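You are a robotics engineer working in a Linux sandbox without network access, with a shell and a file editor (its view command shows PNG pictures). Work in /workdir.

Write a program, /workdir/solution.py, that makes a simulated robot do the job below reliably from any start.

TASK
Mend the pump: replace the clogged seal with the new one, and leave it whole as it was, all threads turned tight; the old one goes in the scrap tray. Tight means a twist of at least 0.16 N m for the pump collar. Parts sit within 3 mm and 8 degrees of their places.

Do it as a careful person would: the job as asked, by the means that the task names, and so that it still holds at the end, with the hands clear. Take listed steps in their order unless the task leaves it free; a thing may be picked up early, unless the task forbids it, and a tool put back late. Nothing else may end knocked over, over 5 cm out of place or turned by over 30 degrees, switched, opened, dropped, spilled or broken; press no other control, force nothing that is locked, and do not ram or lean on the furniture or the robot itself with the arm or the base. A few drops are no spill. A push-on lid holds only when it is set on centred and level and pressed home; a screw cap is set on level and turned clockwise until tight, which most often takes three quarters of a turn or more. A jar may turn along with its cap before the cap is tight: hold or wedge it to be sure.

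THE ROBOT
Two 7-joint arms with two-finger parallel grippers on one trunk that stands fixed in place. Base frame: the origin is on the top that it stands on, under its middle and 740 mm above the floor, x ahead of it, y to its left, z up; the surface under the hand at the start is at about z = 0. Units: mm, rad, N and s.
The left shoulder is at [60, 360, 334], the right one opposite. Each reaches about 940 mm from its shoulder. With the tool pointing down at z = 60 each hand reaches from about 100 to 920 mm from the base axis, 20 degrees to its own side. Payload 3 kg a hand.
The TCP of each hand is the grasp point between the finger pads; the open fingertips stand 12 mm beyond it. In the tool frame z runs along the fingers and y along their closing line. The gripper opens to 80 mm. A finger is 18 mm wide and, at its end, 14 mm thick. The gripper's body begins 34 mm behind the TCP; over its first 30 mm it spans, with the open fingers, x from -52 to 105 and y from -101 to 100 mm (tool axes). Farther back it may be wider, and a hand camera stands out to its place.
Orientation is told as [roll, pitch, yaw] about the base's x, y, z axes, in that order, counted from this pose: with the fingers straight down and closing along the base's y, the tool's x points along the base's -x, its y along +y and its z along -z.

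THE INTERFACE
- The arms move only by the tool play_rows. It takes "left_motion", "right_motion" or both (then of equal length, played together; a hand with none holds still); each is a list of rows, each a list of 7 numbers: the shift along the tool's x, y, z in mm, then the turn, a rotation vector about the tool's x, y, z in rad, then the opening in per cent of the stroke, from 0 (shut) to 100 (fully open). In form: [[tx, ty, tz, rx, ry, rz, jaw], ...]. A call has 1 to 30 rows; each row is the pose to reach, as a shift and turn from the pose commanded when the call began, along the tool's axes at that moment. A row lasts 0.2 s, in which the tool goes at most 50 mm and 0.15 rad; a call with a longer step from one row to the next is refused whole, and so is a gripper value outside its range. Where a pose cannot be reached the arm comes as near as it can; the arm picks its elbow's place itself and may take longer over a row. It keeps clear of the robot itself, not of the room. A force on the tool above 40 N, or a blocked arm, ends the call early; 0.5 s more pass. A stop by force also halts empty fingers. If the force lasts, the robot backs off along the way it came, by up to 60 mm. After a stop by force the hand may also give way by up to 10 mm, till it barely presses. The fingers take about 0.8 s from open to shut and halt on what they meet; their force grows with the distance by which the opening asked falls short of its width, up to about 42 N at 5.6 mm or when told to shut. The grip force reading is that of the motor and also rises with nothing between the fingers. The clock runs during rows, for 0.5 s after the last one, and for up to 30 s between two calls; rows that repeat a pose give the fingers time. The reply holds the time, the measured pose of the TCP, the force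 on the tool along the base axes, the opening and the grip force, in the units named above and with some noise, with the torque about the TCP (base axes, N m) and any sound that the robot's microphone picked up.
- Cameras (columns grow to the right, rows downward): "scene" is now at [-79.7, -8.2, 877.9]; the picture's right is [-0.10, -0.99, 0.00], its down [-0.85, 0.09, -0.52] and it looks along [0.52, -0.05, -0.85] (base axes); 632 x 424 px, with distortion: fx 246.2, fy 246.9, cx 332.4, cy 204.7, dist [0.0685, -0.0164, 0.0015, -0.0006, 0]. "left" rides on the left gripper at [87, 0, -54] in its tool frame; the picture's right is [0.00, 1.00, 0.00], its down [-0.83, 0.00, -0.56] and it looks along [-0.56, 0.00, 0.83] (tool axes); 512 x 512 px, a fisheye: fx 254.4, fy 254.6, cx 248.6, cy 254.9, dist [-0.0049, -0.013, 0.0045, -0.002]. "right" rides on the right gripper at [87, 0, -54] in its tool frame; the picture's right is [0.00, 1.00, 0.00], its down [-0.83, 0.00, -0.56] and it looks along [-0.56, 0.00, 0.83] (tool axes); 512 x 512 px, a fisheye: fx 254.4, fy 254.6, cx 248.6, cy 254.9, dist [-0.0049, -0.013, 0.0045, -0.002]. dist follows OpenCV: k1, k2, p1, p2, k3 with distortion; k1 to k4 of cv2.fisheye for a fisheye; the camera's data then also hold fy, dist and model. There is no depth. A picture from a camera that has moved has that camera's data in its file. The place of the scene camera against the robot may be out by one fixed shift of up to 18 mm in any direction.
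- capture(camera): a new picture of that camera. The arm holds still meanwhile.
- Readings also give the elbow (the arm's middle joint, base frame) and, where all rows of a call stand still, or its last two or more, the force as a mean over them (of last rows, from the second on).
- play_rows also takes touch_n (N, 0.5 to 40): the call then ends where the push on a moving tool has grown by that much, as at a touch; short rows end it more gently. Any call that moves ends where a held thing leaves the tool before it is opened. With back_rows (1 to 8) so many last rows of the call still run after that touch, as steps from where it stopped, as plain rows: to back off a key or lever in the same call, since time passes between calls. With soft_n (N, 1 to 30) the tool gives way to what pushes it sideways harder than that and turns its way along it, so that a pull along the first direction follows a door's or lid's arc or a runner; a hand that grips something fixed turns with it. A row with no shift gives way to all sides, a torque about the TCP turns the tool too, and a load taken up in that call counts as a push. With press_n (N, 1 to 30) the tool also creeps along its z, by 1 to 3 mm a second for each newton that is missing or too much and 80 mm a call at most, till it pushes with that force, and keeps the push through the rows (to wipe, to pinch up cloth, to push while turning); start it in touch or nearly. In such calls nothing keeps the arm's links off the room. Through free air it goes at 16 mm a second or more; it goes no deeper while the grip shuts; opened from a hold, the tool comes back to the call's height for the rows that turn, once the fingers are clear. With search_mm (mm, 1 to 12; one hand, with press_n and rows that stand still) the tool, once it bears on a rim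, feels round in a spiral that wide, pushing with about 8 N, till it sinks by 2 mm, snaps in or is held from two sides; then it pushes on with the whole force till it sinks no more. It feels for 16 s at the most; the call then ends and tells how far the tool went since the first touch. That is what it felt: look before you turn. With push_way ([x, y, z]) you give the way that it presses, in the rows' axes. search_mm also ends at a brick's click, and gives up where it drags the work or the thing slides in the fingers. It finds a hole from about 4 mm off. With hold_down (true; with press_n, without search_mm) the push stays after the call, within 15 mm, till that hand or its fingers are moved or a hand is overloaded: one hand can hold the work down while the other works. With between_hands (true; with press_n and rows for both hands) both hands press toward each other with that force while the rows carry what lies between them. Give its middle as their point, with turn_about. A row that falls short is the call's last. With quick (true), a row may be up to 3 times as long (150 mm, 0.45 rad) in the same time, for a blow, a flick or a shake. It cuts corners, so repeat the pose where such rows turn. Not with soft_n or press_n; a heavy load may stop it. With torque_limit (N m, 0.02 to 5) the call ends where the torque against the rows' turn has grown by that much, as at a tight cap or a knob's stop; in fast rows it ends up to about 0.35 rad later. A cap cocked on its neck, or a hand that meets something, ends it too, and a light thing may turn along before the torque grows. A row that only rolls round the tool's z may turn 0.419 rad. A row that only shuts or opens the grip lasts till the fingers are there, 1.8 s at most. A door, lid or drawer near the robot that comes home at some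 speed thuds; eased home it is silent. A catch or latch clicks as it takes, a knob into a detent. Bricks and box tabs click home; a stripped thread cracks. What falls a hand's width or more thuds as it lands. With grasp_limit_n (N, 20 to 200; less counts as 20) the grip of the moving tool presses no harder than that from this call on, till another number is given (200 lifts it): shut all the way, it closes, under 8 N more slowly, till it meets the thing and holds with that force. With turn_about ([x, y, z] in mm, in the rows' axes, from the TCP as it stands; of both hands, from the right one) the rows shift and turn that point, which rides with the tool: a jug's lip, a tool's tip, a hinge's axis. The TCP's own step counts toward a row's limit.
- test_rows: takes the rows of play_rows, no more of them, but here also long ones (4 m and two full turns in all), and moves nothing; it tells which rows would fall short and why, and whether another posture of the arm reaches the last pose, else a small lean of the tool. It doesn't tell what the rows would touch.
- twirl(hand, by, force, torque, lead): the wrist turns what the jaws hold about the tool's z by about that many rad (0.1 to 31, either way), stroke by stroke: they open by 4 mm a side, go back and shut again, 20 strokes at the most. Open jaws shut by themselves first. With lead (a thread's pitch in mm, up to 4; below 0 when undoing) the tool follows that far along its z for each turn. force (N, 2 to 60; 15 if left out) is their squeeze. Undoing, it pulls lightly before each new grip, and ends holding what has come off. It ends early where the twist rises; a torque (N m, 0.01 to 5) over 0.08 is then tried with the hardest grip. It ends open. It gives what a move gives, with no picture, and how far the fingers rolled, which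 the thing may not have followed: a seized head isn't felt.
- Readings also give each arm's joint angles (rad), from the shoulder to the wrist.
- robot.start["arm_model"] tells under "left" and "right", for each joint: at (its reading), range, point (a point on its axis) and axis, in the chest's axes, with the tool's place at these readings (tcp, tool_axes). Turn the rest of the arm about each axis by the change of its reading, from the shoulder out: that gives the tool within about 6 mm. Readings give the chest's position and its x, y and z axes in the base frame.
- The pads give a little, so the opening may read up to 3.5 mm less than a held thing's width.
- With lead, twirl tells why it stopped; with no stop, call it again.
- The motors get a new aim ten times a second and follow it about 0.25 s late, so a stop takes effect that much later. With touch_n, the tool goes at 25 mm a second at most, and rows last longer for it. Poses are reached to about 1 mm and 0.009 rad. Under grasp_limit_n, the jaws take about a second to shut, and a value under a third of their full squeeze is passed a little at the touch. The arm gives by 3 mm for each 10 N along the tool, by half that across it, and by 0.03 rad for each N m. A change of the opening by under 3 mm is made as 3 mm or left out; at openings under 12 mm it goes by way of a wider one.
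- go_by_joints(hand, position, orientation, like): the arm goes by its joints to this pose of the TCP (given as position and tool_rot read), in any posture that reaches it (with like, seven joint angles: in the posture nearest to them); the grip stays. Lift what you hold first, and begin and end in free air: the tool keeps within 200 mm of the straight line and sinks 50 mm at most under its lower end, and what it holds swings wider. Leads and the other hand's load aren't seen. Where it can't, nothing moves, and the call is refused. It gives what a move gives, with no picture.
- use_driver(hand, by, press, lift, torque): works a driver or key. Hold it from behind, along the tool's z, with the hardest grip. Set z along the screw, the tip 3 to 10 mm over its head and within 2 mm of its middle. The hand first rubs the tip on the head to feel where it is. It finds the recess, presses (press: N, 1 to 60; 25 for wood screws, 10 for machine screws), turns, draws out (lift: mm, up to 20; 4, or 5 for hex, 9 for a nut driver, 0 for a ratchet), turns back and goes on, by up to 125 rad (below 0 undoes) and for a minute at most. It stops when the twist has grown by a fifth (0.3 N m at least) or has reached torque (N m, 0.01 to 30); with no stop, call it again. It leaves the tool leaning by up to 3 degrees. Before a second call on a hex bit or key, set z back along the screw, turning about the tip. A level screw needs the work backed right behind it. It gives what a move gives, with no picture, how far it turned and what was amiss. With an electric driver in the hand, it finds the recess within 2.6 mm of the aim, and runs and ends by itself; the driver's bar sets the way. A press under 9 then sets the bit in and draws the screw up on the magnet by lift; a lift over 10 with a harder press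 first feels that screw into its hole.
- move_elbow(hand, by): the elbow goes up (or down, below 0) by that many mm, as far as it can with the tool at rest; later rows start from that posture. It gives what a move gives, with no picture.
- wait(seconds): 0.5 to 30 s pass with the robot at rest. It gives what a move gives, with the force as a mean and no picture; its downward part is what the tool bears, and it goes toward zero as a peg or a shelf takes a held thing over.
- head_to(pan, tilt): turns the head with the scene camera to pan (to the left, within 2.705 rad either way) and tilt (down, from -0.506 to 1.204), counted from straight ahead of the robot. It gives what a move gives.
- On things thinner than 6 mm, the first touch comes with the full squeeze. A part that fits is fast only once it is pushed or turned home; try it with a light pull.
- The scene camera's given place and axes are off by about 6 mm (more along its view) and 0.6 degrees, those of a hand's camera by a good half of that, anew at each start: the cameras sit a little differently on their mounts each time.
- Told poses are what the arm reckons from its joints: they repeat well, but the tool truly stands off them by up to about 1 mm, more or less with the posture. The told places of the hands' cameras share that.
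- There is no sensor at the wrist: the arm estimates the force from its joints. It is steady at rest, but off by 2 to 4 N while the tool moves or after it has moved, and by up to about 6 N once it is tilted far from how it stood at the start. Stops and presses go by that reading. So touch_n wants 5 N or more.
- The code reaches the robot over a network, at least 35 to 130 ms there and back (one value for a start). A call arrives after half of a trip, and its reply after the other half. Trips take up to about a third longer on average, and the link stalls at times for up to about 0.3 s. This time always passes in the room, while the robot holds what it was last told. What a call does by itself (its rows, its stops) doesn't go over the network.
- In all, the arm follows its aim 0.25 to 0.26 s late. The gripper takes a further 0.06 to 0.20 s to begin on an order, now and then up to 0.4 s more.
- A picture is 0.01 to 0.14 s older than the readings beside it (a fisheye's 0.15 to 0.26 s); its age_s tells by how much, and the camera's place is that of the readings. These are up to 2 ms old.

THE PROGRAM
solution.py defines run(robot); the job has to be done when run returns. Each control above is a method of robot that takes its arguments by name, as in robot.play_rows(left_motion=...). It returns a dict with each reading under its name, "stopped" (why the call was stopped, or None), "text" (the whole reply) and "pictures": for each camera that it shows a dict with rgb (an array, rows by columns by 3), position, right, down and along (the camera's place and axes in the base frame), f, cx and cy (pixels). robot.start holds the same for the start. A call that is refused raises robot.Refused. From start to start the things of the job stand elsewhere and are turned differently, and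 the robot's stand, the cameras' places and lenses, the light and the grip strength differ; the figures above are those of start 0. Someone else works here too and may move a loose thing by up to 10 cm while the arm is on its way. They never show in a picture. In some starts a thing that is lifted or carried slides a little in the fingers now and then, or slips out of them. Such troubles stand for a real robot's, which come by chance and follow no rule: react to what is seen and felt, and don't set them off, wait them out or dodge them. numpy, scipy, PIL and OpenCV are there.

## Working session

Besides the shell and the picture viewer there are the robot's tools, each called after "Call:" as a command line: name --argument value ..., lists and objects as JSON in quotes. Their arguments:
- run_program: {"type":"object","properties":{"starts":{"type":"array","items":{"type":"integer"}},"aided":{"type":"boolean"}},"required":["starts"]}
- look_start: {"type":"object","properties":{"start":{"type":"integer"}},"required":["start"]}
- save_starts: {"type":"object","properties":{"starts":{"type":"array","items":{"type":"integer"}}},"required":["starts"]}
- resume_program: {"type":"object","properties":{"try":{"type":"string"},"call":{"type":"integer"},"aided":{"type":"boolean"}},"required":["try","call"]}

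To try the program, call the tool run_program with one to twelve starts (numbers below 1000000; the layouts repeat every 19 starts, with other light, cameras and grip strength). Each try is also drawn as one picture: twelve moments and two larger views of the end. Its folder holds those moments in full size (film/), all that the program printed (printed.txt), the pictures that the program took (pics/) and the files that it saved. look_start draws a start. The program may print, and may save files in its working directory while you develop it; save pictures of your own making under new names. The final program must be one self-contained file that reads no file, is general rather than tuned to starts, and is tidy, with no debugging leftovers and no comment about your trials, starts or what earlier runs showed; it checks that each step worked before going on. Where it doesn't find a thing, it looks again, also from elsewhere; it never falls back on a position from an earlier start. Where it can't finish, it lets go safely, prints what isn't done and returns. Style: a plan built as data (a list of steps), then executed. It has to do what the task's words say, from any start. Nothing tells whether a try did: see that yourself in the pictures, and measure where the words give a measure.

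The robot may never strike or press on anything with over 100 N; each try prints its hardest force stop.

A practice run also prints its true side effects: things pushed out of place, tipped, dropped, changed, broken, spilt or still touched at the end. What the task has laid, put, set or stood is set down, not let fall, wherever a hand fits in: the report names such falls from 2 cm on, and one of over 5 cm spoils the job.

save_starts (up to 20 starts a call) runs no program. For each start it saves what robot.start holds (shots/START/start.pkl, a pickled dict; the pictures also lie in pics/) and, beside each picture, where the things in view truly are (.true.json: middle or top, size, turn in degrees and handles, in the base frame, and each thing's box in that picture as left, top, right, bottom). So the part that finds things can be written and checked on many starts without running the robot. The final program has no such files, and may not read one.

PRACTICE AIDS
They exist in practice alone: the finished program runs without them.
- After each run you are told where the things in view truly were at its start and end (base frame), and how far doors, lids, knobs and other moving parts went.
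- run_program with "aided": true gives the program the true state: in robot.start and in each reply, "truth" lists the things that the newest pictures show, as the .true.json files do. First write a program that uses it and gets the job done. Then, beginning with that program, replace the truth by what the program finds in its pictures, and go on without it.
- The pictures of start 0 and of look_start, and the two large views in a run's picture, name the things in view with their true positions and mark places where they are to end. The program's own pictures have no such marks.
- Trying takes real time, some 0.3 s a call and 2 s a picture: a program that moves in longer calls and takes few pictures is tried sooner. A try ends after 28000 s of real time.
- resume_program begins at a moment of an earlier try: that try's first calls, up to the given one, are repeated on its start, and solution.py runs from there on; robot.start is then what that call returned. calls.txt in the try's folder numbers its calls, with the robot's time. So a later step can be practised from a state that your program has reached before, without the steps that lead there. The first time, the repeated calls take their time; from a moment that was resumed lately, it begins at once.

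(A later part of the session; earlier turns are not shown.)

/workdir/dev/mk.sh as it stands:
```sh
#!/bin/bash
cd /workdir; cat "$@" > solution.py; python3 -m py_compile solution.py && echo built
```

View /workdir/tmp/m1.png

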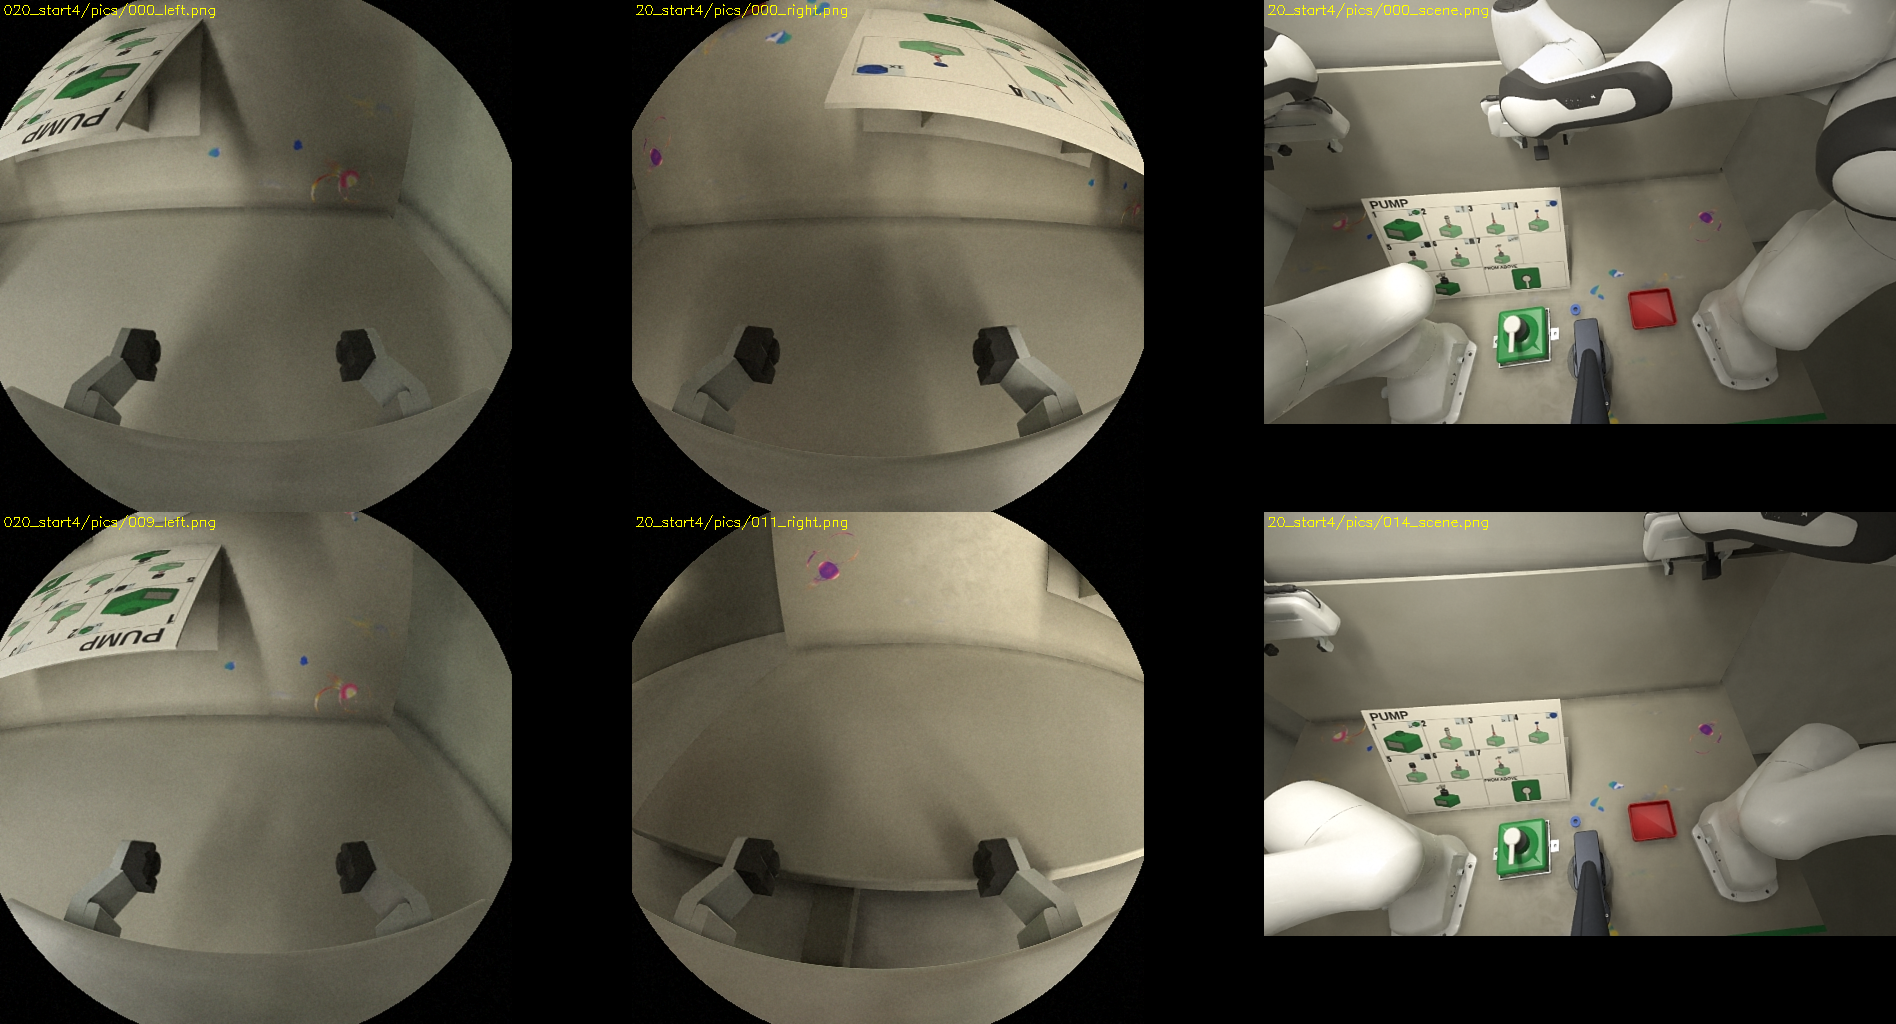

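```bash
cd /workdir; ls src tmp runs | head -120; cat mk.sh; wc -l src/*; cat src/a_head.py src/b_arm.py
```

```text
runs:
002_start1
003_start2
004_start2
005_start2
006_start2
007_start2
008_start2
009_start2
010_start2
011_start2
012_start2
013_start2
014_start2
015_start9
016_start2
017_start2
019_start0
019_start2
020_start1
020_start3
020_start4
020_start5
020_start6
020_start7

src:
a_head.py
b_arm.py
c_room.py
d_plan.py
e_body.py
f1_view.py
f_aided.py
g_job.py

tmp:
hm.py
leaf.npy
m1.png
m2.png
mont.py
o1.txt
o2.txt
off.py
ov.py
s1.py
s2.py
sub.py
t1.py
t10.py
t2.py
t3.py
t4.py
t5.py
t6.py
t7.py
t8.py
t9.py
v1.py
v2.py
v3.py
v4.py
viz.py
#!/bin/bash
cd /workdir; cat src/a_head.py src/b_arm.py src/c_room.py src/d_plan.py src/e_body.py "$@" src/g_job.py > solution.py; python3 -m py_compile solution.py && wc -l solution.py
   80 src/a_head.py
  132 src/b_arm.py
  104 src/c_room.py
  289 src/d_plan.py
  114 src/e_body.py
  142 src/f1_view.py
   74 src/f_aided.py
  361 src/g_job.py
 1296 total
"""Mend the pump: take it apart, scrap the clogged seal, fit the new one and rebuild it.

Lengths are in mm, angles in rad and forces in N; places are in the robot's base frame.
"""
import itertools
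import math
from dataclasses import dataclass, field, replace

import cv2
import numpy as np
from scipy import ndimage, optimize
from scipy.spatial.transform import Rotation

HANDS = ("left", "right")
UP = np.array([0.0, 0.0, 1.0])
DEG = math.pi / 180


class Trouble(Exception):
    """A step did not work; the text says how."""


# ------------------------------------------------------------------ geometry

def unit(v):
    v = np.asarray(v, float)
    return v / np.linalg.norm(v, axis=-1, keepdims=True)


def wrap(angle):
    return (angle + math.pi) % math.tau - math.pi


def turned(vector):
    return Rotation.from_rotvec(vector).as_matrix()


def about_z(angle):
    return turned(np.multiply.outer(angle, UP))


def facing(yaw, pitch=0.0, roll=0.0):
    """Tool axes with the camera toward yaw; pitch lowers the camera, roll slants the closing line."""
    angles = np.stack(np.broadcast_arrays(pitch, roll, yaw), -1)
    return Rotation.from_euler("yxz", angles).as_matrix() * [1, -1, -1]


def combinations(*values):
    return np.array(list(itertools.product(*values)), float).T


def box_distance(points, middle, half, yaw=0.0, rounding=0.0):
    out = np.abs((points - middle) @ about_z(yaw)) - half + rounding
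    return np.linalg.norm(np.maximum(out, 0), axis=-1) + np.minimum(out.max(-1), 0) - rounding


def rod_distance(points, start, end, radius):
    way = np.subtract(end, start)
    share = np.clip((points - start) @ way / (way @ way), 0, 1)
    return np.linalg.norm(points - start - share[..., None] * way, axis=-1) - radius


def column_distance(points, place, radius, top):
    side = np.hypot(points[..., 0] - place[0], points[..., 1] - place[1]) - radius
    above = points[..., 2] - top
    return np.hypot(np.maximum(side, 0), np.maximum(above, 0)) + np.minimum(np.maximum(side, above), 0)


def gaps(balls, others):
    """Least gap between each set of balls (x, y, z, radius) and each of the other sets."""
    flat = others.reshape(-1, 4).astype(np.float32)
    least = []
    for chunk in np.array_split(balls.astype(np.float32), 1 + len(balls) * len(others) // 400):
        own = chunk.reshape(-1, 4)
        square = (own[:, :3] ** 2).sum(1)[:, None] + (flat[:, :3] ** 2).sum(1) - 2 * own[:, :3] @ flat[:, :3].T
        gap = np.sqrt(np.maximum(square, 0)) - own[:, 3:] - flat[:, 3]
        least.append(gap.reshape(len(chunk), balls.shape[1], len(others), others.shape[1]).min((1, 3)))
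    return np.concatenate(least)


# ------------------------------------------------------------------ the arms

GRIPPER = np.array(
    [(x, y, z, 20) for x in (-11, 11) for y in np.linspace(-83, 83, 7) for z in (-53, -86)]
    + [(-37, y, z, 16) for y in (-6, 6) for z in (-57, -70)]
    + [(48, 0, -76, 12), (68, 0, -72, 13), (88, 0, -62, 20), (97, 0, -67, 20)]
    + [(0, y, -137, 33) for y in (-62, 62)], float)
FINGER = np.array([(0, 7, 3, 9), (0, 11, -10, 11), (0, 16, -24, 12)], float)
JOINT_SPARE = np.array([0.15, 0.15, 0.15, 0.07, 0.15, 0.12, 0.15])


def gripper_balls(opening):
    """The gripper as balls in the tool's axes; the fingers come last."""
    finger = FINGER + [0, opening / 2, 0, 0]
    return np.vstack([GRIPPER, finger, finger * [1, -1, 1, 1]])


def posed(balls, position, axes):
    """Balls given in the tool's axes, for each of the tool's poses."""
    middles = balls[:, :3] @ axes.swapaxes(-1, -2) + position[:, None]
    return np.concatenate([middles, np.broadcast_to(balls[:, 3:], middles.shape[:2] + (1,))], -1)


class Arm:
    """Kinematics and outline of one arm; the methods take a batch of postures."""

    def __init__(self, model, chest):
        self.at, self.range = np.array(model["at"]), np.array(model["range"])
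        self.point, self.axis = np.array(model["point"]) + chest, unit(model["axis"])
        self.tcp = np.array(model["tcp"]) + chest
        self.axes = Rotation.from_matrix(np.array(model["tool_axes"]).T).as_matrix()
        self.crosses = [np.cross(np.eye(3), axis) for axis in self.axis]
        self.shoulder, upper, elbow, wrist = self.point[1:5]
        self.side = np.sign(self.shoulder[1])
        upper = unit(upper - self.shoulder)
        fore = self.axis[4] * np.sign(self.axis[4] @ (wrist - elbow))
        inward, tool = -self.side * self.axis[5], self.axes[:, 2]
        rods = [
            (1, self.shoulder, -230 * UP, -60 * UP, 62, 4),
            (2, self.shoulder, -72 * self.axis[1], 72 * self.axis[1], 60, 3),
            (2, self.shoulder, 70 * upper, 230 * upper, 60, 4),
            (3, elbow, -62 * self.axis[3], 62 * self.axis[3], 58, 3),
            (4, wrist, -330 * fore, -210 * fore, 58, 3),
            (5, wrist, 55 * inward - 170 * fore, 75 * inward - 110 * fore, 36, 2),
            (5, wrist, 85 * inward - 60 * fore, 85 * inward, 42, 2),
            (6, wrist, 45 * inward, 0 * inward, 52, 2),
            (6, self.tcp, -259 * tool, -259 * tool, 42, 1),
            (6, self.tcp, -217 * tool, -140 * tool, 48, 3)]
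        self.link = np.array([rod[0] for rod in rods for _ in range(rod[-1])])
        self.middle = np.vstack([at + np.linspace(a, b, n) for _, at, a, b, _, n in rods])
        self.radius = np.array([radius for *_, radius, n in rods for _ in range(n)], float)

    def frames(self, q):
        axes, origins = np.empty((len(q), 8, 3, 3)), np.zeros((len(q), 8, 3))
        axes[:, 0] = np.eye(3)
        for i, cross in enumerate(self.crosses):
            angle = (q[:, i] - self.at[i])[:, None, None]
            axes[:, i + 1] = axes[:, i] @ (np.eye(3) + np.sin(angle) * cross + (1 - np.cos(angle)) * (cross @ cross))
            origins[:, i + 1] = origins[:, i] + (axes[:, i] - axes[:, i + 1]) @ self.point[i]
        return axes, origins

    def tool(self, q):
        axes, origins = self.frames(q)
        return axes[:, 7] @ self.tcp + origins[:, 7], axes[:, 7] @ self.axes

    def balls(self, q, hand):
        """The outline of the arm, followed by the given balls that ride on its tool."""
        axes, origins = self.frames(q)
        middles = np.einsum("nkij,kj->nki", axes[:, self.link], self.middle) + origins[:, self.link]
        arm = np.concatenate([middles, np.broadcast_to(self.radius[:, None], middles.shape[:2] + (1,))], -1)
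        return np.concatenate([arm, posed(hand, axes[:, 7] @ self.tcp + origins[:, 7], axes[:, 7] @ self.axes)], 1)

    def spare(self, q):
        """How far the joints stay from the limits that are kept to."""
        return (np.minimum(q - self.range[:, 0], self.range[:, 1] - q) - JOINT_SPARE).min(-1)

    def solve(self, position, axes, q, rounds=8, keep=None):
        """Move the postures q to the poses by the least joint motion; tell which got there.

        With keep, the joints stay that much inside the limits that are kept to.
        """
        q, error = np.array(q, float), np.full(len(q), np.inf)
        position, axes = np.broadcast_to(position, (len(q), 3)), np.broadcast_to(axes, (len(q), 3, 3))
        inside = JOINT_SPARE + (-np.inf if keep is None else keep)
        low, high = self.range[:, 0] + inside, self.range[:, 1] - inside
        busy = np.arange(len(q))
        for _ in range(rounds):
            links, origins = self.frames(q[busy])
            tcp = links[:, 7] @ self.tcp + origins[:, 7]
            twist = Rotation.from_matrix(axes[busy] @ (links[:, 7] @ self.axes).swapaxes(1, 2)).as_rotvec()
            miss = np.hstack([(position[busy] - tcp) / 300, twist])
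            error[busy] = np.abs(miss).max(1)
            ways = np.einsum("nkij,kj->nki", links[:, :7], self.axis)
            points = np.einsum("nkij,kj->nki", links[:, :7], self.point) + origins[:, :7]
            jacobian = np.concatenate([np.cross(ways, tcp[:, None] - points) / 300, ways], 2)
            for _ in range(1 if keep is None else 2):
                square = jacobian.swapaxes(1, 2) @ jacobian + 3e-4 * np.eye(6)
                step = (jacobian @ np.linalg.solve(square, miss[..., None]))[..., 0]
                jacobian[((q[busy] <= low) & (step < 0)) | ((q[busy] >= high) & (step > 0))] = 0
            step *= 0.45 / np.maximum(np.abs(step).max(1, keepdims=True), 0.45)
            q[busy] = np.clip(q[busy] + step, low, high)
            busy = busy[error[busy] > 1e-3]
            if not len(busy):
                break
        return q, error < 2e-3

    def postures(self, position, axes, random):
        """One posture for each pose, sought from a random elbow and wrist."""
        n = len(axes)
        wrist = position - 207 * axes[:, :, 2] - self.shoulder
        heading = -self.side * np.arctan2(wrist[:, 1], wrist[:, 0])
        swing = random.normal(0, 0.6, n)
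        roll = np.where(random.random(n) < 0.6, random.normal(0, 0.6, n), random.uniform(-2.6, 2.6, n))
        q = np.column_stack([heading + swing, random.normal(0, 0.3, n), -swing, np.full(n, 2.6),
                             roll, 0.9 - 0.25 * np.abs(roll), np.zeros(n)])
        left = self.tool(q)[1].swapaxes(1, 2) @ axes
        spin = np.arctan2(left[:, 1, 0] - left[:, 0, 1], left[:, 0, 0] + left[:, 1, 1])
        centre = self.range[6].mean()
        q[:, 6] = centre + wrap(spin * (self.axis[6] @ self.axes[:, 2]) - centre + random.normal(0, 0.3, n))
        return self.solve(position, axes, q, rounds=30, keep=0.06)

    def follow(self, q, shift, spin=0.0, steps=4):
        """The postures along a straight shift and a turn about the vertical, and where they are sound."""
        position, axes = self.tool(q)
        path, sound = [q], [np.ones(len(q), bool)]
        for share in np.linspace(0, 1, steps + 1)[1:]:
            q, there = self.solve(position + share * shift, about_z(share * spin) @ axes, q)
            sound.append(sound[-1] & there & (self.spare(q) > 0) & (np.abs(q - path[-1]).max(1) < 0.8))
            path.append(q)
        return np.stack(path, 1), np.stack(sound, 1)
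```

```bash
cd /workdir; cat src/c_room.py src/d_plan.py
```

```text
# ------------------------------------------------------------------ the things

@dataclass(frozen=True)
class Part:
    """A round part of the pump; its heights count from its underside."""
    rings: tuple         # (radius, from, to) of each cylinder that it is made of
    grip: float          # height of the TCP in a grasp
    seat: float          # height of its underside over the table when it is in the pump
    squeeze: float
    spout: float = 0.0   # how far a spout stands out from the axis

    @property
    def radius(self):
        return max(ring[0] for ring in self.rings)

    @property
    def height(self):
        return self.rings[-1][2]

    @property
    def opening(self):
        return 2 * self.radius + 16


SEAL = Part(((8.5, 0, 6), (13, 6, 16)), grip=20.0, seat=101, squeeze=20)
PARTS = {
    "head": Part(((14, 0, 14), (17, 14, 22)), grip=18.5, seat=143, squeeze=200, spout=52),
    "spring": Part(((9, 0, 22),), grip=16.0, seat=120, squeeze=20),
    "collar": Part(((21.5, 0, 40),), grip=41.0, seat=80, squeeze=200),
    "old seal": SEAL,
    "new seal": SEAL,
}
JUG_HALF = np.array([55, 55, 36.0])
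TRAY_HALF, TRAY_FLOOR = np.array([55, 45, 12.5]), 4.0
LEAFLET_WIDTH, LEAFLET_DEPTH, LEAFLET_HEIGHT, LEAFLET_LEAN = 420.0, 193.0, 265.0, 30 * DEG
PLUNGER_TOP, PLUNGER_PLAY = 152.0, 28.0
CLEAR = PLUNGER_TOP + 22  # from this height on, fingers and parts may travel over the pump
WALL = 550.0             # nothing of the robot goes farther ahead than this
THREAD_PITCH, THREAD_LENGTH = 3.0, 9.0


@dataclass
class Thing:
    place: np.ndarray    # the middle of its underside
    yaw: float = 0.0


@dataclass
class Room:
    """What stands where, and how much room that leaves."""
    things: dict = field(default_factory=dict)

    def without(self, name):
        return Room({key: thing for key, thing in self.things.items() if key != name})

    def distances(self, name, points):
        """Distance of the points from one thing, less the berth that it is given."""
        place, yaw = self.things[name].place, self.things[name].yaw
        if name == "jug":
            body = box_distance(points, place + JUG_HALF * UP, JUG_HALF, yaw, 10)
            frame = box_distance(points, place, (64, 64, 18), yaw)
            tabs = box_distance(points, place, (14, 84, 6), yaw)
            return np.min([body, frame, tabs, column_distance(points, place, 30, 78)], 0) - 4
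        if name == "plunger":
            return np.minimum(column_distance(points, place, 22, 120), column_distance(points, place, 5, PLUNGER_TOP))
        if name == "tray":
            return box_distance(points, place + TRAY_HALF * UP, TRAY_HALF, yaw) - 6
        if name == "leaflet":
            x, y, z = np.moveaxis((points - place) @ about_z(yaw), -1, 0)
            face = z * math.sin(LEAFLET_LEAN) - (x + LEAFLET_DEPTH / 2) * math.cos(LEAFLET_LEAN)
            out = np.stack([face, np.abs(y) - LEAFLET_WIDTH / 2, z - LEAFLET_HEIGHT, x - LEAFLET_DEPTH / 2], -1)
            out = np.concatenate([out[..., :1], np.linalg.norm(np.maximum(out[..., 1:], 0), axis=-1, keepdims=True)], -1)
            beyond = np.maximum(-LEAFLET_DEPTH / 2 - x, 0)
            return np.max([out[..., 0], np.hypot(out[..., 1], beyond)], 0) - 16
        if name == "unseen":
            return points[..., 2] - place[2]
        part = PARTS[name]
        top = place + part.height * UP
        distance = column_distance(points, place, part.radius, top[2])
        if part.spout:
            tip = top + about_z(yaw) @ [part.spout - 5, 0, -5]
            distance = np.minimum(distance, rod_distance(points, top - 5 * UP, tip, 7))
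        return distance - 4

    @staticmethod
    def robot_distance(points):
        """Distance from the camera post and the feet of the arms."""
        side = np.abs(points * [0, 1, 0]) + points * [1, 0, 1]
        return np.min([box_distance(side, (0, 0, 92), (70, 28, 13)), box_distance(side, (0, 0, 40), (42, 37, 48)),
                       column_distance(side, (0, 0), 51, 40), rod_distance(side, (-8, 0, 100), (-160, 0, 820), 21),
                       rod_distance(side, (-160, 0, 850), (-110, 0, 860), 80),
                       box_distance(side, (20, 360, 0), (115, 95, 22), rounding=15),
                       box_distance(side, (20, 360, 0), (110, 78, 110), rounding=45)], 0) - 10

    def slack(self, balls, touch=(), loose=0):
        """Room to spare between each set of balls and each thing; the last `loose` balls may meet those in touch."""
        points, radii = balls[..., :3], balls[..., 3]
        spare = {name: self.distances(name, points) for name in self.things}
        spare.update(table=points[..., 2] - 2, wall=WALL - points[..., 0], robot=self.robot_distance(points))
        for name in set(touch) & set(spare):
            spare[name][:, balls.shape[1] - loose:] = np.inf
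        return np.column_stack([(distance - radii).min(1) for distance in spare.values()])


# ------------------------------------------------------------------ planning of poses and ways

YAWS = np.arange(0, 360, 5) * DEG
SPOUT_YAWS = YAWS[np.abs(np.cos(YAWS)) > 0.75]    # those that keep the fingers off a spout at yaw 0
PITCHES = np.array([0, -15, 15, -30, -42, -51]) * DEG
REST = np.array([0.64, -0.87, -0.79, 2.43, -0.58, 1.43, 0.16])    # either arm, out of the way with its tool down
HOVER = 45.0             # how far over a grasp or a set-down the hand stops to look
PUMP = ("plunger", "head", "spring", "collar", "old seal", "new seal")


@dataclass
class Station:
    """A pose for one hand, with the postures from there out into free air."""
    hand: str
    point: np.ndarray
    axes: np.ndarray
    path: np.ndarray
    cost: float
    sweep: float = 0.0   # how far the hand can turn anticlockwise there


def other(hand):
    return HANDS[hand == "left"]


def motion(a, b):
    """The cost of going from one posture to another; rolling the forearm swings the hand about most."""
    change = a - b
    return np.abs(change) @ [1, 5, 1, 5, 10, 5, 1.5] + 3 * abs(change[0] + change[2])


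def part_balls(part, yaw):
    """Balls round an upright part, counted from the place of the TCP in a grasp."""
    balls = [(0, 0, part.height / 2 - part.grip, math.hypot(part.radius, part.height / 2))]
    if part.spout:
        balls += [(r * math.cos(yaw), r * math.sin(yaw), 0, 9) for r in (part.spout - 20, part.spout - 6)]
    return np.array(balls, float)


class Planner:
    """Finds poses and ways that keep the arms off the things and off each other."""

    def __init__(self, start, room):
        self.room, self.random = room, np.random.default_rng(0)
        self.arms = {hand: Arm(start["arm_model"][hand], np.array(start["chest position"])) for hand in HANDS}

    def slack(self, hand, q, balls, touch=(), beside=None):
        """Room to spare toward each thing in each posture, with the other arm at rest or in the posture beside."""
        arm = self.arms[hand]
        outline = arm.balls(q, balls)
        beside = REST if beside is None else beside
        neighbour = self.arms[other(hand)].balls(beside[None], gripper_balls(50))
        column, moving = outline[:1, :4], outline[:, np.sum(arm.link <= 2):]
        wrist = outline[:, np.sum(arm.link <= 4):]
        barrel = outline[:, 4:7]
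        own = np.linalg.norm(wrist[:, :, None, :3] - barrel[:, None, :, :3], axis=-1) - wrist[:, :, None, 3] - barrel[:, None, :, 3]
        return np.column_stack([self.room.slack(moving, touch, len(balls) - len(GRIPPER)), gaps(outline, neighbour) - 12,
                                gaps(wrist, column) - 10, own.min((1, 2)) - 10])

    def stations(self, hand, points, axes, costs, balls, touch, ways_out, tries=400):
        """The sound ones among the poses, cheapest first.

        Each of ways_out is a rise and a retreat along the tool, made one after the other.
        """
        arm, points = self.arms[hand], np.broadcast_to(points, (len(axes), 3))
        costs = np.broadcast_to(costs, len(axes))
        chosen = np.flatnonzero(self.room.slack(posed(balls, points, axes), touch, len(balls) - len(GRIPPER)).min(1) > 0)
        if not len(chosen):
            return []
        chosen = np.resize(self.random.permutation(chosen), tries)
        q, sound = arm.postures(points[chosen], axes[chosen], self.random)
        path = q[:, None]
        for rise, retreat in ways_out:
            chosen, path = chosen[sound], path[sound]
            if not len(chosen):
                return []
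            more, sound = arm.follow(path[:, -1], rise * UP - retreat * axes[chosen, :, 2], steps=2)
            path, sound = np.concatenate([path, more[:, 1:]], 1), sound[:, -1]
        chosen, path = chosen[sound], path[sound]
        if not len(chosen):
            return []
        distinct = np.unique(np.column_stack([chosen, np.round(path[:, 0, :5] / 0.4)]), axis=0, return_index=True)[1]
        chosen, path = chosen[distinct], path[distinct]
        slack = self.slack(hand, path.reshape(-1, 7), balls, touch).reshape(len(path), -1).min(1)
        cost = costs[chosen] + np.maximum(15 - slack, 0) + self.strain(hand, path)
        return [Station(hand, points[chosen[i]], axes[chosen[i]], path[i], cost[i]) for i in np.argsort(cost) if slack[i] > 0]

    def strain(self, hand, path):
        """The cost of postures near the joints' limits, with a low elbow or with a rolled forearm."""
        arm, q = self.arms[hand], path[:, 0]
        axes, origins = arm.frames(q)
        elbow = axes[:, 3] @ arm.point[3] + origins[:, 3]
        return (60 * np.maximum(0.12 - arm.spare(path).min(1), 0) + np.maximum(630 - elbow[:, 2], 0) / 15
                + np.maximum(-60 - elbow[:, 0], 0) / 8 + 2 * np.abs(q[:, 4]) + 1.5 * np.abs(q[:, 2]))

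    def grasps(self, hand, name, pitch, roll=0.0):
        """Stations at which the hand can take an upright part."""
        part, thing = PARTS[name], self.room.things[name]
        yaws = SPOUT_YAWS if part.spout else YAWS
        point = thing.place + grip_height(part, pitch, roll) * UP
        touch = PUMP if thing.place[2] > 50 else (name, "table", "tray")[:2 + (thing.place[2] > 2)]
        rise = max(HOVER, CLEAR - thing.place[2]) if thing.place[2] > 50 else HOVER
        return self.stations(hand, point, facing(thing.yaw + yaws, pitch, roll), tilt_cost(pitch, roll),
                             gripper_balls(part.opening), touch, [(rise, 0)])

    def set_downs(self, hand, name, goal, axes, offset, yaw):
        """Stations at which a held part can be put at its goal.

        The axes are the tool's, the offset is from the part's underside to the TCP, and the yaw is the
        part's, all as they are while it is upright in the hand.
        """
        part, jug = PARTS[name], self.room.things["jug"]
        places, touch, rise, costs = jug.place[None] + part.seat * UP, PUMP + ("jug",), CLEAR - part.seat, np.zeros(1)
        if goal == "tray":
            places, touch, rise = self.room.things["tray"].place[None] + TRAY_FLOOR * UP, ("tray", "table"), HOVER
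        elif goal == "table":
            (places, costs), touch, rise = self.free_places(name), ("table",), HOVER
        turns = np.array([jug.yaw + math.pi - yaw]) if goal == "pump" and part.spout else YAWS
        index, turn = combinations(range(len(places)), turns[::1 + (goal == "table")])
        index, turn = index.astype(int), about_z(turn)
        load = part_balls(part, yaw)
        load[:, :3] = (load[:, :3] + part.grip * UP - offset) @ axes
        balls = np.vstack([gripper_balls(part.opening), load])
        room, self.room = self.room, self.room.without(name)
        try:
            return self.stations(hand, places[index] + turn @ offset, turn @ axes, costs[index], balls, touch + (name,),
                                 [(max(rise, HOVER), 0)], tries=int(np.clip(12 * len(index), 150, 900)))
        finally:
            self.room = room

    def free_places(self, name):
        """Places on the table with room for a part, and what each costs."""
        part, jug = PARTS[name], self.room.things["jug"]
        x, y = combinations(np.arange(90, 460, 15), np.arange(-390, 391, 15))
        places = np.column_stack([x, y, np.zeros(len(x))])
        room = self.room.without(name)
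        spare = np.min([room.distances(thing, places + 10 * UP) for thing in room.things]
                       + [room.robot_distance(places + 10 * UP)], 0) - max(part.radius, part.spout - 15)
        costs = (np.linalg.norm(places - jug.place, axis=1) / 15 + np.maximum(60 - spare, 0) / 3
                 + np.maximum(110 - room.distances("leaflet", places), 0) / 15)
        best = [i for i in np.argsort(costs) if spare[i] > 28][:250]
        return places[best], costs[best]

    def transfer(self, name, goal, postures):
        """The best grasp from which a part can be brought to its goal, or None."""
        part, thing = PARTS[name], self.room.things[name]
        leans = [(pitch, 0.0) for pitch in PITCHES]
        if goal == "table":
            leans += [(pitch, roll * DEG) for roll in (10, -10, 16, -16) for pitch in PITCHES[:4]]
        best, least = None, np.inf
        for pitch, roll in leans[:1] if name == "collar" and goal == "pump" else leans:
            if least < tilt_cost(pitch, roll) + 20:
                continue
            for hand in HANDS:
                grasps = self.grasps(hand, name, pitch, roll)
                for grasp in grasps:
                    grasp.cost += 0.3 * motion(grasp.path[-1], postures[hand])
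                grasps.sort(key=lambda station: station.cost)
                for grasp in grasps[:4 if part.spout else 1]:
                    ends = self.set_downs(hand, name, goal, grasp.axes, grasp.point - thing.place, thing.yaw)
                    cost = grasp.cost + min((end.cost + motion(end.path[-1], grasp.path[-1]) for end in ends), default=np.inf)
                    if cost < least:
                        best, least = grasp, cost
        return best

    def strokes(self, hand):
        """The station on the collar from which the hand can turn it farthest, or None."""
        arm, part = self.arms[hand], PARTS["collar"]
        point = self.room.things["jug"].place + (part.seat + part.grip) * UP
        balls, rise, step = gripper_balls(part.opening), CLEAR - part.seat, 0.25
        found = self.stations(hand, point, facing(YAWS), 0, balls, PUMP, [(rise, 0)], tries=250)
        if not found:
            return None
        sound = True
        for end in (0, -1):
            path, fine = arm.follow(np.array([station.path[end] for station in found]), np.zeros(3), 16 * step, 16)
            roomy = self.slack(hand, path.reshape(-1, 7), balls, PUMP).min(1).reshape(len(path), -1) > 0
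            sound = sound & fine & roomy & (arm.spare(path) > 0.03)
        sweeps = (np.cumprod(sound, 1).sum(1) - 1) * step
        best = np.argmin([station.cost + 60 / max(sweep, 0.01) for station, sweep in zip(found, sweeps)])
        return replace(found[best], sweep=sweeps[best], cost=found[best].cost + 60 / max(sweeps[best], 0.01))

    def pulls(self):
        """Two stations, or None: one hand pulls the head off while the other holds the jug down."""
        things, part = self.room.things, PARTS["head"]
        head, jug, pairs = things["head"], things["jug"], []
        x, y, yaw, pitch, roll = combinations(*[(-38, -19, 0, 19, 38)] * 2, YAWS[::4], np.array([-58, -45, -30, 30, 45]) * DEG,
                                              np.array([-45, -25, 0, 25, 45]) * DEG)
        press = facing(yaw, pitch, roll)
        tips = jug.place + np.column_stack([x, y, np.full(len(x), 83)]) @ about_z(jug.yaw).T - 3 * press[:, :, 2]
        lean = 15 * (1 + press[:, 2, 2])
        for hand in HANDS:
            yaws, pitches = combinations(SPOUT_YAWS, PITCHES)
            pullers = self.stations(hand, head.place + part.grip * UP, facing(head.yaw + yaws, pitches), tilt_cost(pitches, 0) / 2,
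                                    gripper_balls(part.opening), PUMP, [(PLUNGER_PLAY, 0), (30, 0)], tries=1500)[:100]
            things["head"] = Thing(head.place + PLUNGER_PLAY * UP, head.yaw)
            holders = self.stations(other(hand), tips, press, lean, gripper_balls(0), ("jug",), [(14, 0), (20, 40)], tries=4000)[:250]
            things["head"] = head
            if not pullers or not holders:
                continue
            upper, lower = (np.array([station.path for station in stations]) for stations in (pullers, holders))
            gap = np.min([gaps(self.arms[hand].balls(upper[:, i], gripper_balls(34)), self.arms[other(hand)].balls(lower[:, k], gripper_balls(0)))
                          for i, k in ((2, 0), (2, 2), (2, 4), (4, 0))], 0)
            cost = np.add.outer([s.cost for s in pullers], [s.cost for s in holders]) + np.maximum(35 - gap, 0)
            pairs += [(cost[i, k], pullers[i], holders[k]) for i, k in np.argwhere(gap > 12)]
        tried = []
        for _, puller, holder in sorted(pairs, key=lambda pair: pair[0]):
            if len(tried) < 8 and not any(np.abs(holder.path[0] - posture).max() < 0.4 for posture in tried):
                if self.route(holder.hand, REST, holder.path[-1], gripper_balls(0), puller.path[2]):
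                    return puller, holder
                tried.append(holder.path[0])
        return None

    def route(self, hand, start, goal, balls, beside):
        """Postures that lead from start to goal through free air, as low as may be; None if there are none."""
        arm = self.arms[hand]
        floor = np.minimum(self.slack(hand, np.array([start, goal]), balls, beside=beside).min(0), 12) - 1

        def advance(a, b):
            """How far each line from a posture of a to one of b is free, as a share of it."""
            shares = np.linspace(0, 1, 2 + int(np.abs(b - a).max() / 0.04))
            lines = a[:, None] + shares[:, None] * (b - a)[:, None]
            free = (self.slack(hand, lines.reshape(-1, 7), balls, beside=beside) > floor).all(1).reshape(len(lines), -1)
            return shares[np.maximum(np.cumprod(free, 1).sum(1) - 1, 0)]

        def clear(a, b):
            return advance(a[None], b[None])[0] == 1

        def rise(q):
            path, sound = arm.follow(q[None], 320 * UP, steps=8)
            path = path[0, sound[0]]
            return path[:1 + np.cumprod(advance(path[:-1], path[1:]) == 1).sum()] if len(path) > 1 else path

        if clear(start, goal):
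            return [goal]
        outs, ins = rise(start), rise(goal)
        for i, k in sorted(itertools.product(range(0, len(outs)), range(0, len(ins))), key=sum)[1:30]:
            if clear(outs[i], ins[k]):
                way = [*outs[:i + 1], *ins[k::-1]]
                break
        else:
            way = self.explore(arm, outs, ins, advance)
        if way is None:
            return None
        short = [way.pop(0)]
        while way:
            reach = next(n for n in range(len(way) - 1, -1, -1) if n == 0 or clear(short[-1], way[n]))
            short.append(way[reach])
            way = way[reach + 1:]
        return short[1:]

    def explore(self, arm, outs, ins, advance):
        """Grow a tree of free postures from each of two chains until they meet; return the way through."""
        trees = [[chain, np.arange(len(chain)) - 1] for chain in (outs, ins)]
        low = np.maximum(np.minimum(outs[0], ins[0]) - 0.9, arm.range[:, 0] + JOINT_SPARE)
        high = np.minimum(np.maximum(outs[0], ins[0]) + 0.9, arm.range[:, 1] - JOINT_SPARE)

        def grow(tree, aims, stride):
            nearest = np.linalg.norm(aims[:, None] - tree[0], axis=2).argmin(1)
            way = aims - tree[0][nearest]
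            way *= stride / np.maximum(np.abs(way).max(1, keepdims=True), stride)
            share = advance(tree[0][nearest], tree[0][nearest] + way)
            fresh = tree[0][nearest] + share[:, None] * way
            tree[:] = np.vstack([tree[0], fresh]), np.r_[tree[1], nearest]
            return fresh

        def branch(tree, index):
            return [] if index < 0 else branch(tree, tree[1][index]) + [tree[0][index]]

        for turn in range(80):
            own, far = trees[turn % 2], trees[1 - turn % 2]
            fresh = grow(own, self.random.uniform(low, high, (16, 7)), 0.7)
            met = np.flatnonzero(np.abs(grow(far, fresh, 1.5) - fresh).max(1) < 1e-6)
            if len(met):
                first, second = (branch(tree, len(tree[0]) - len(fresh) + met[0]) for tree in trees)
                return first + second[-2::-1]
        return None


def grip_height(part, pitch, roll):
    """Height of the TCP over a part's underside that keeps the leaning fingertips off the table."""
    tips = 12 * math.cos(pitch) * math.cos(roll) + 9 * abs(math.sin(pitch)) + (part.radius + 19) * abs(math.sin(roll))
    return max(part.grip, tips + 1.5)


def tilt_cost(pitch, roll):
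    return (0.6 * np.abs(pitch) + 5 * np.abs(roll)) / DEG
```

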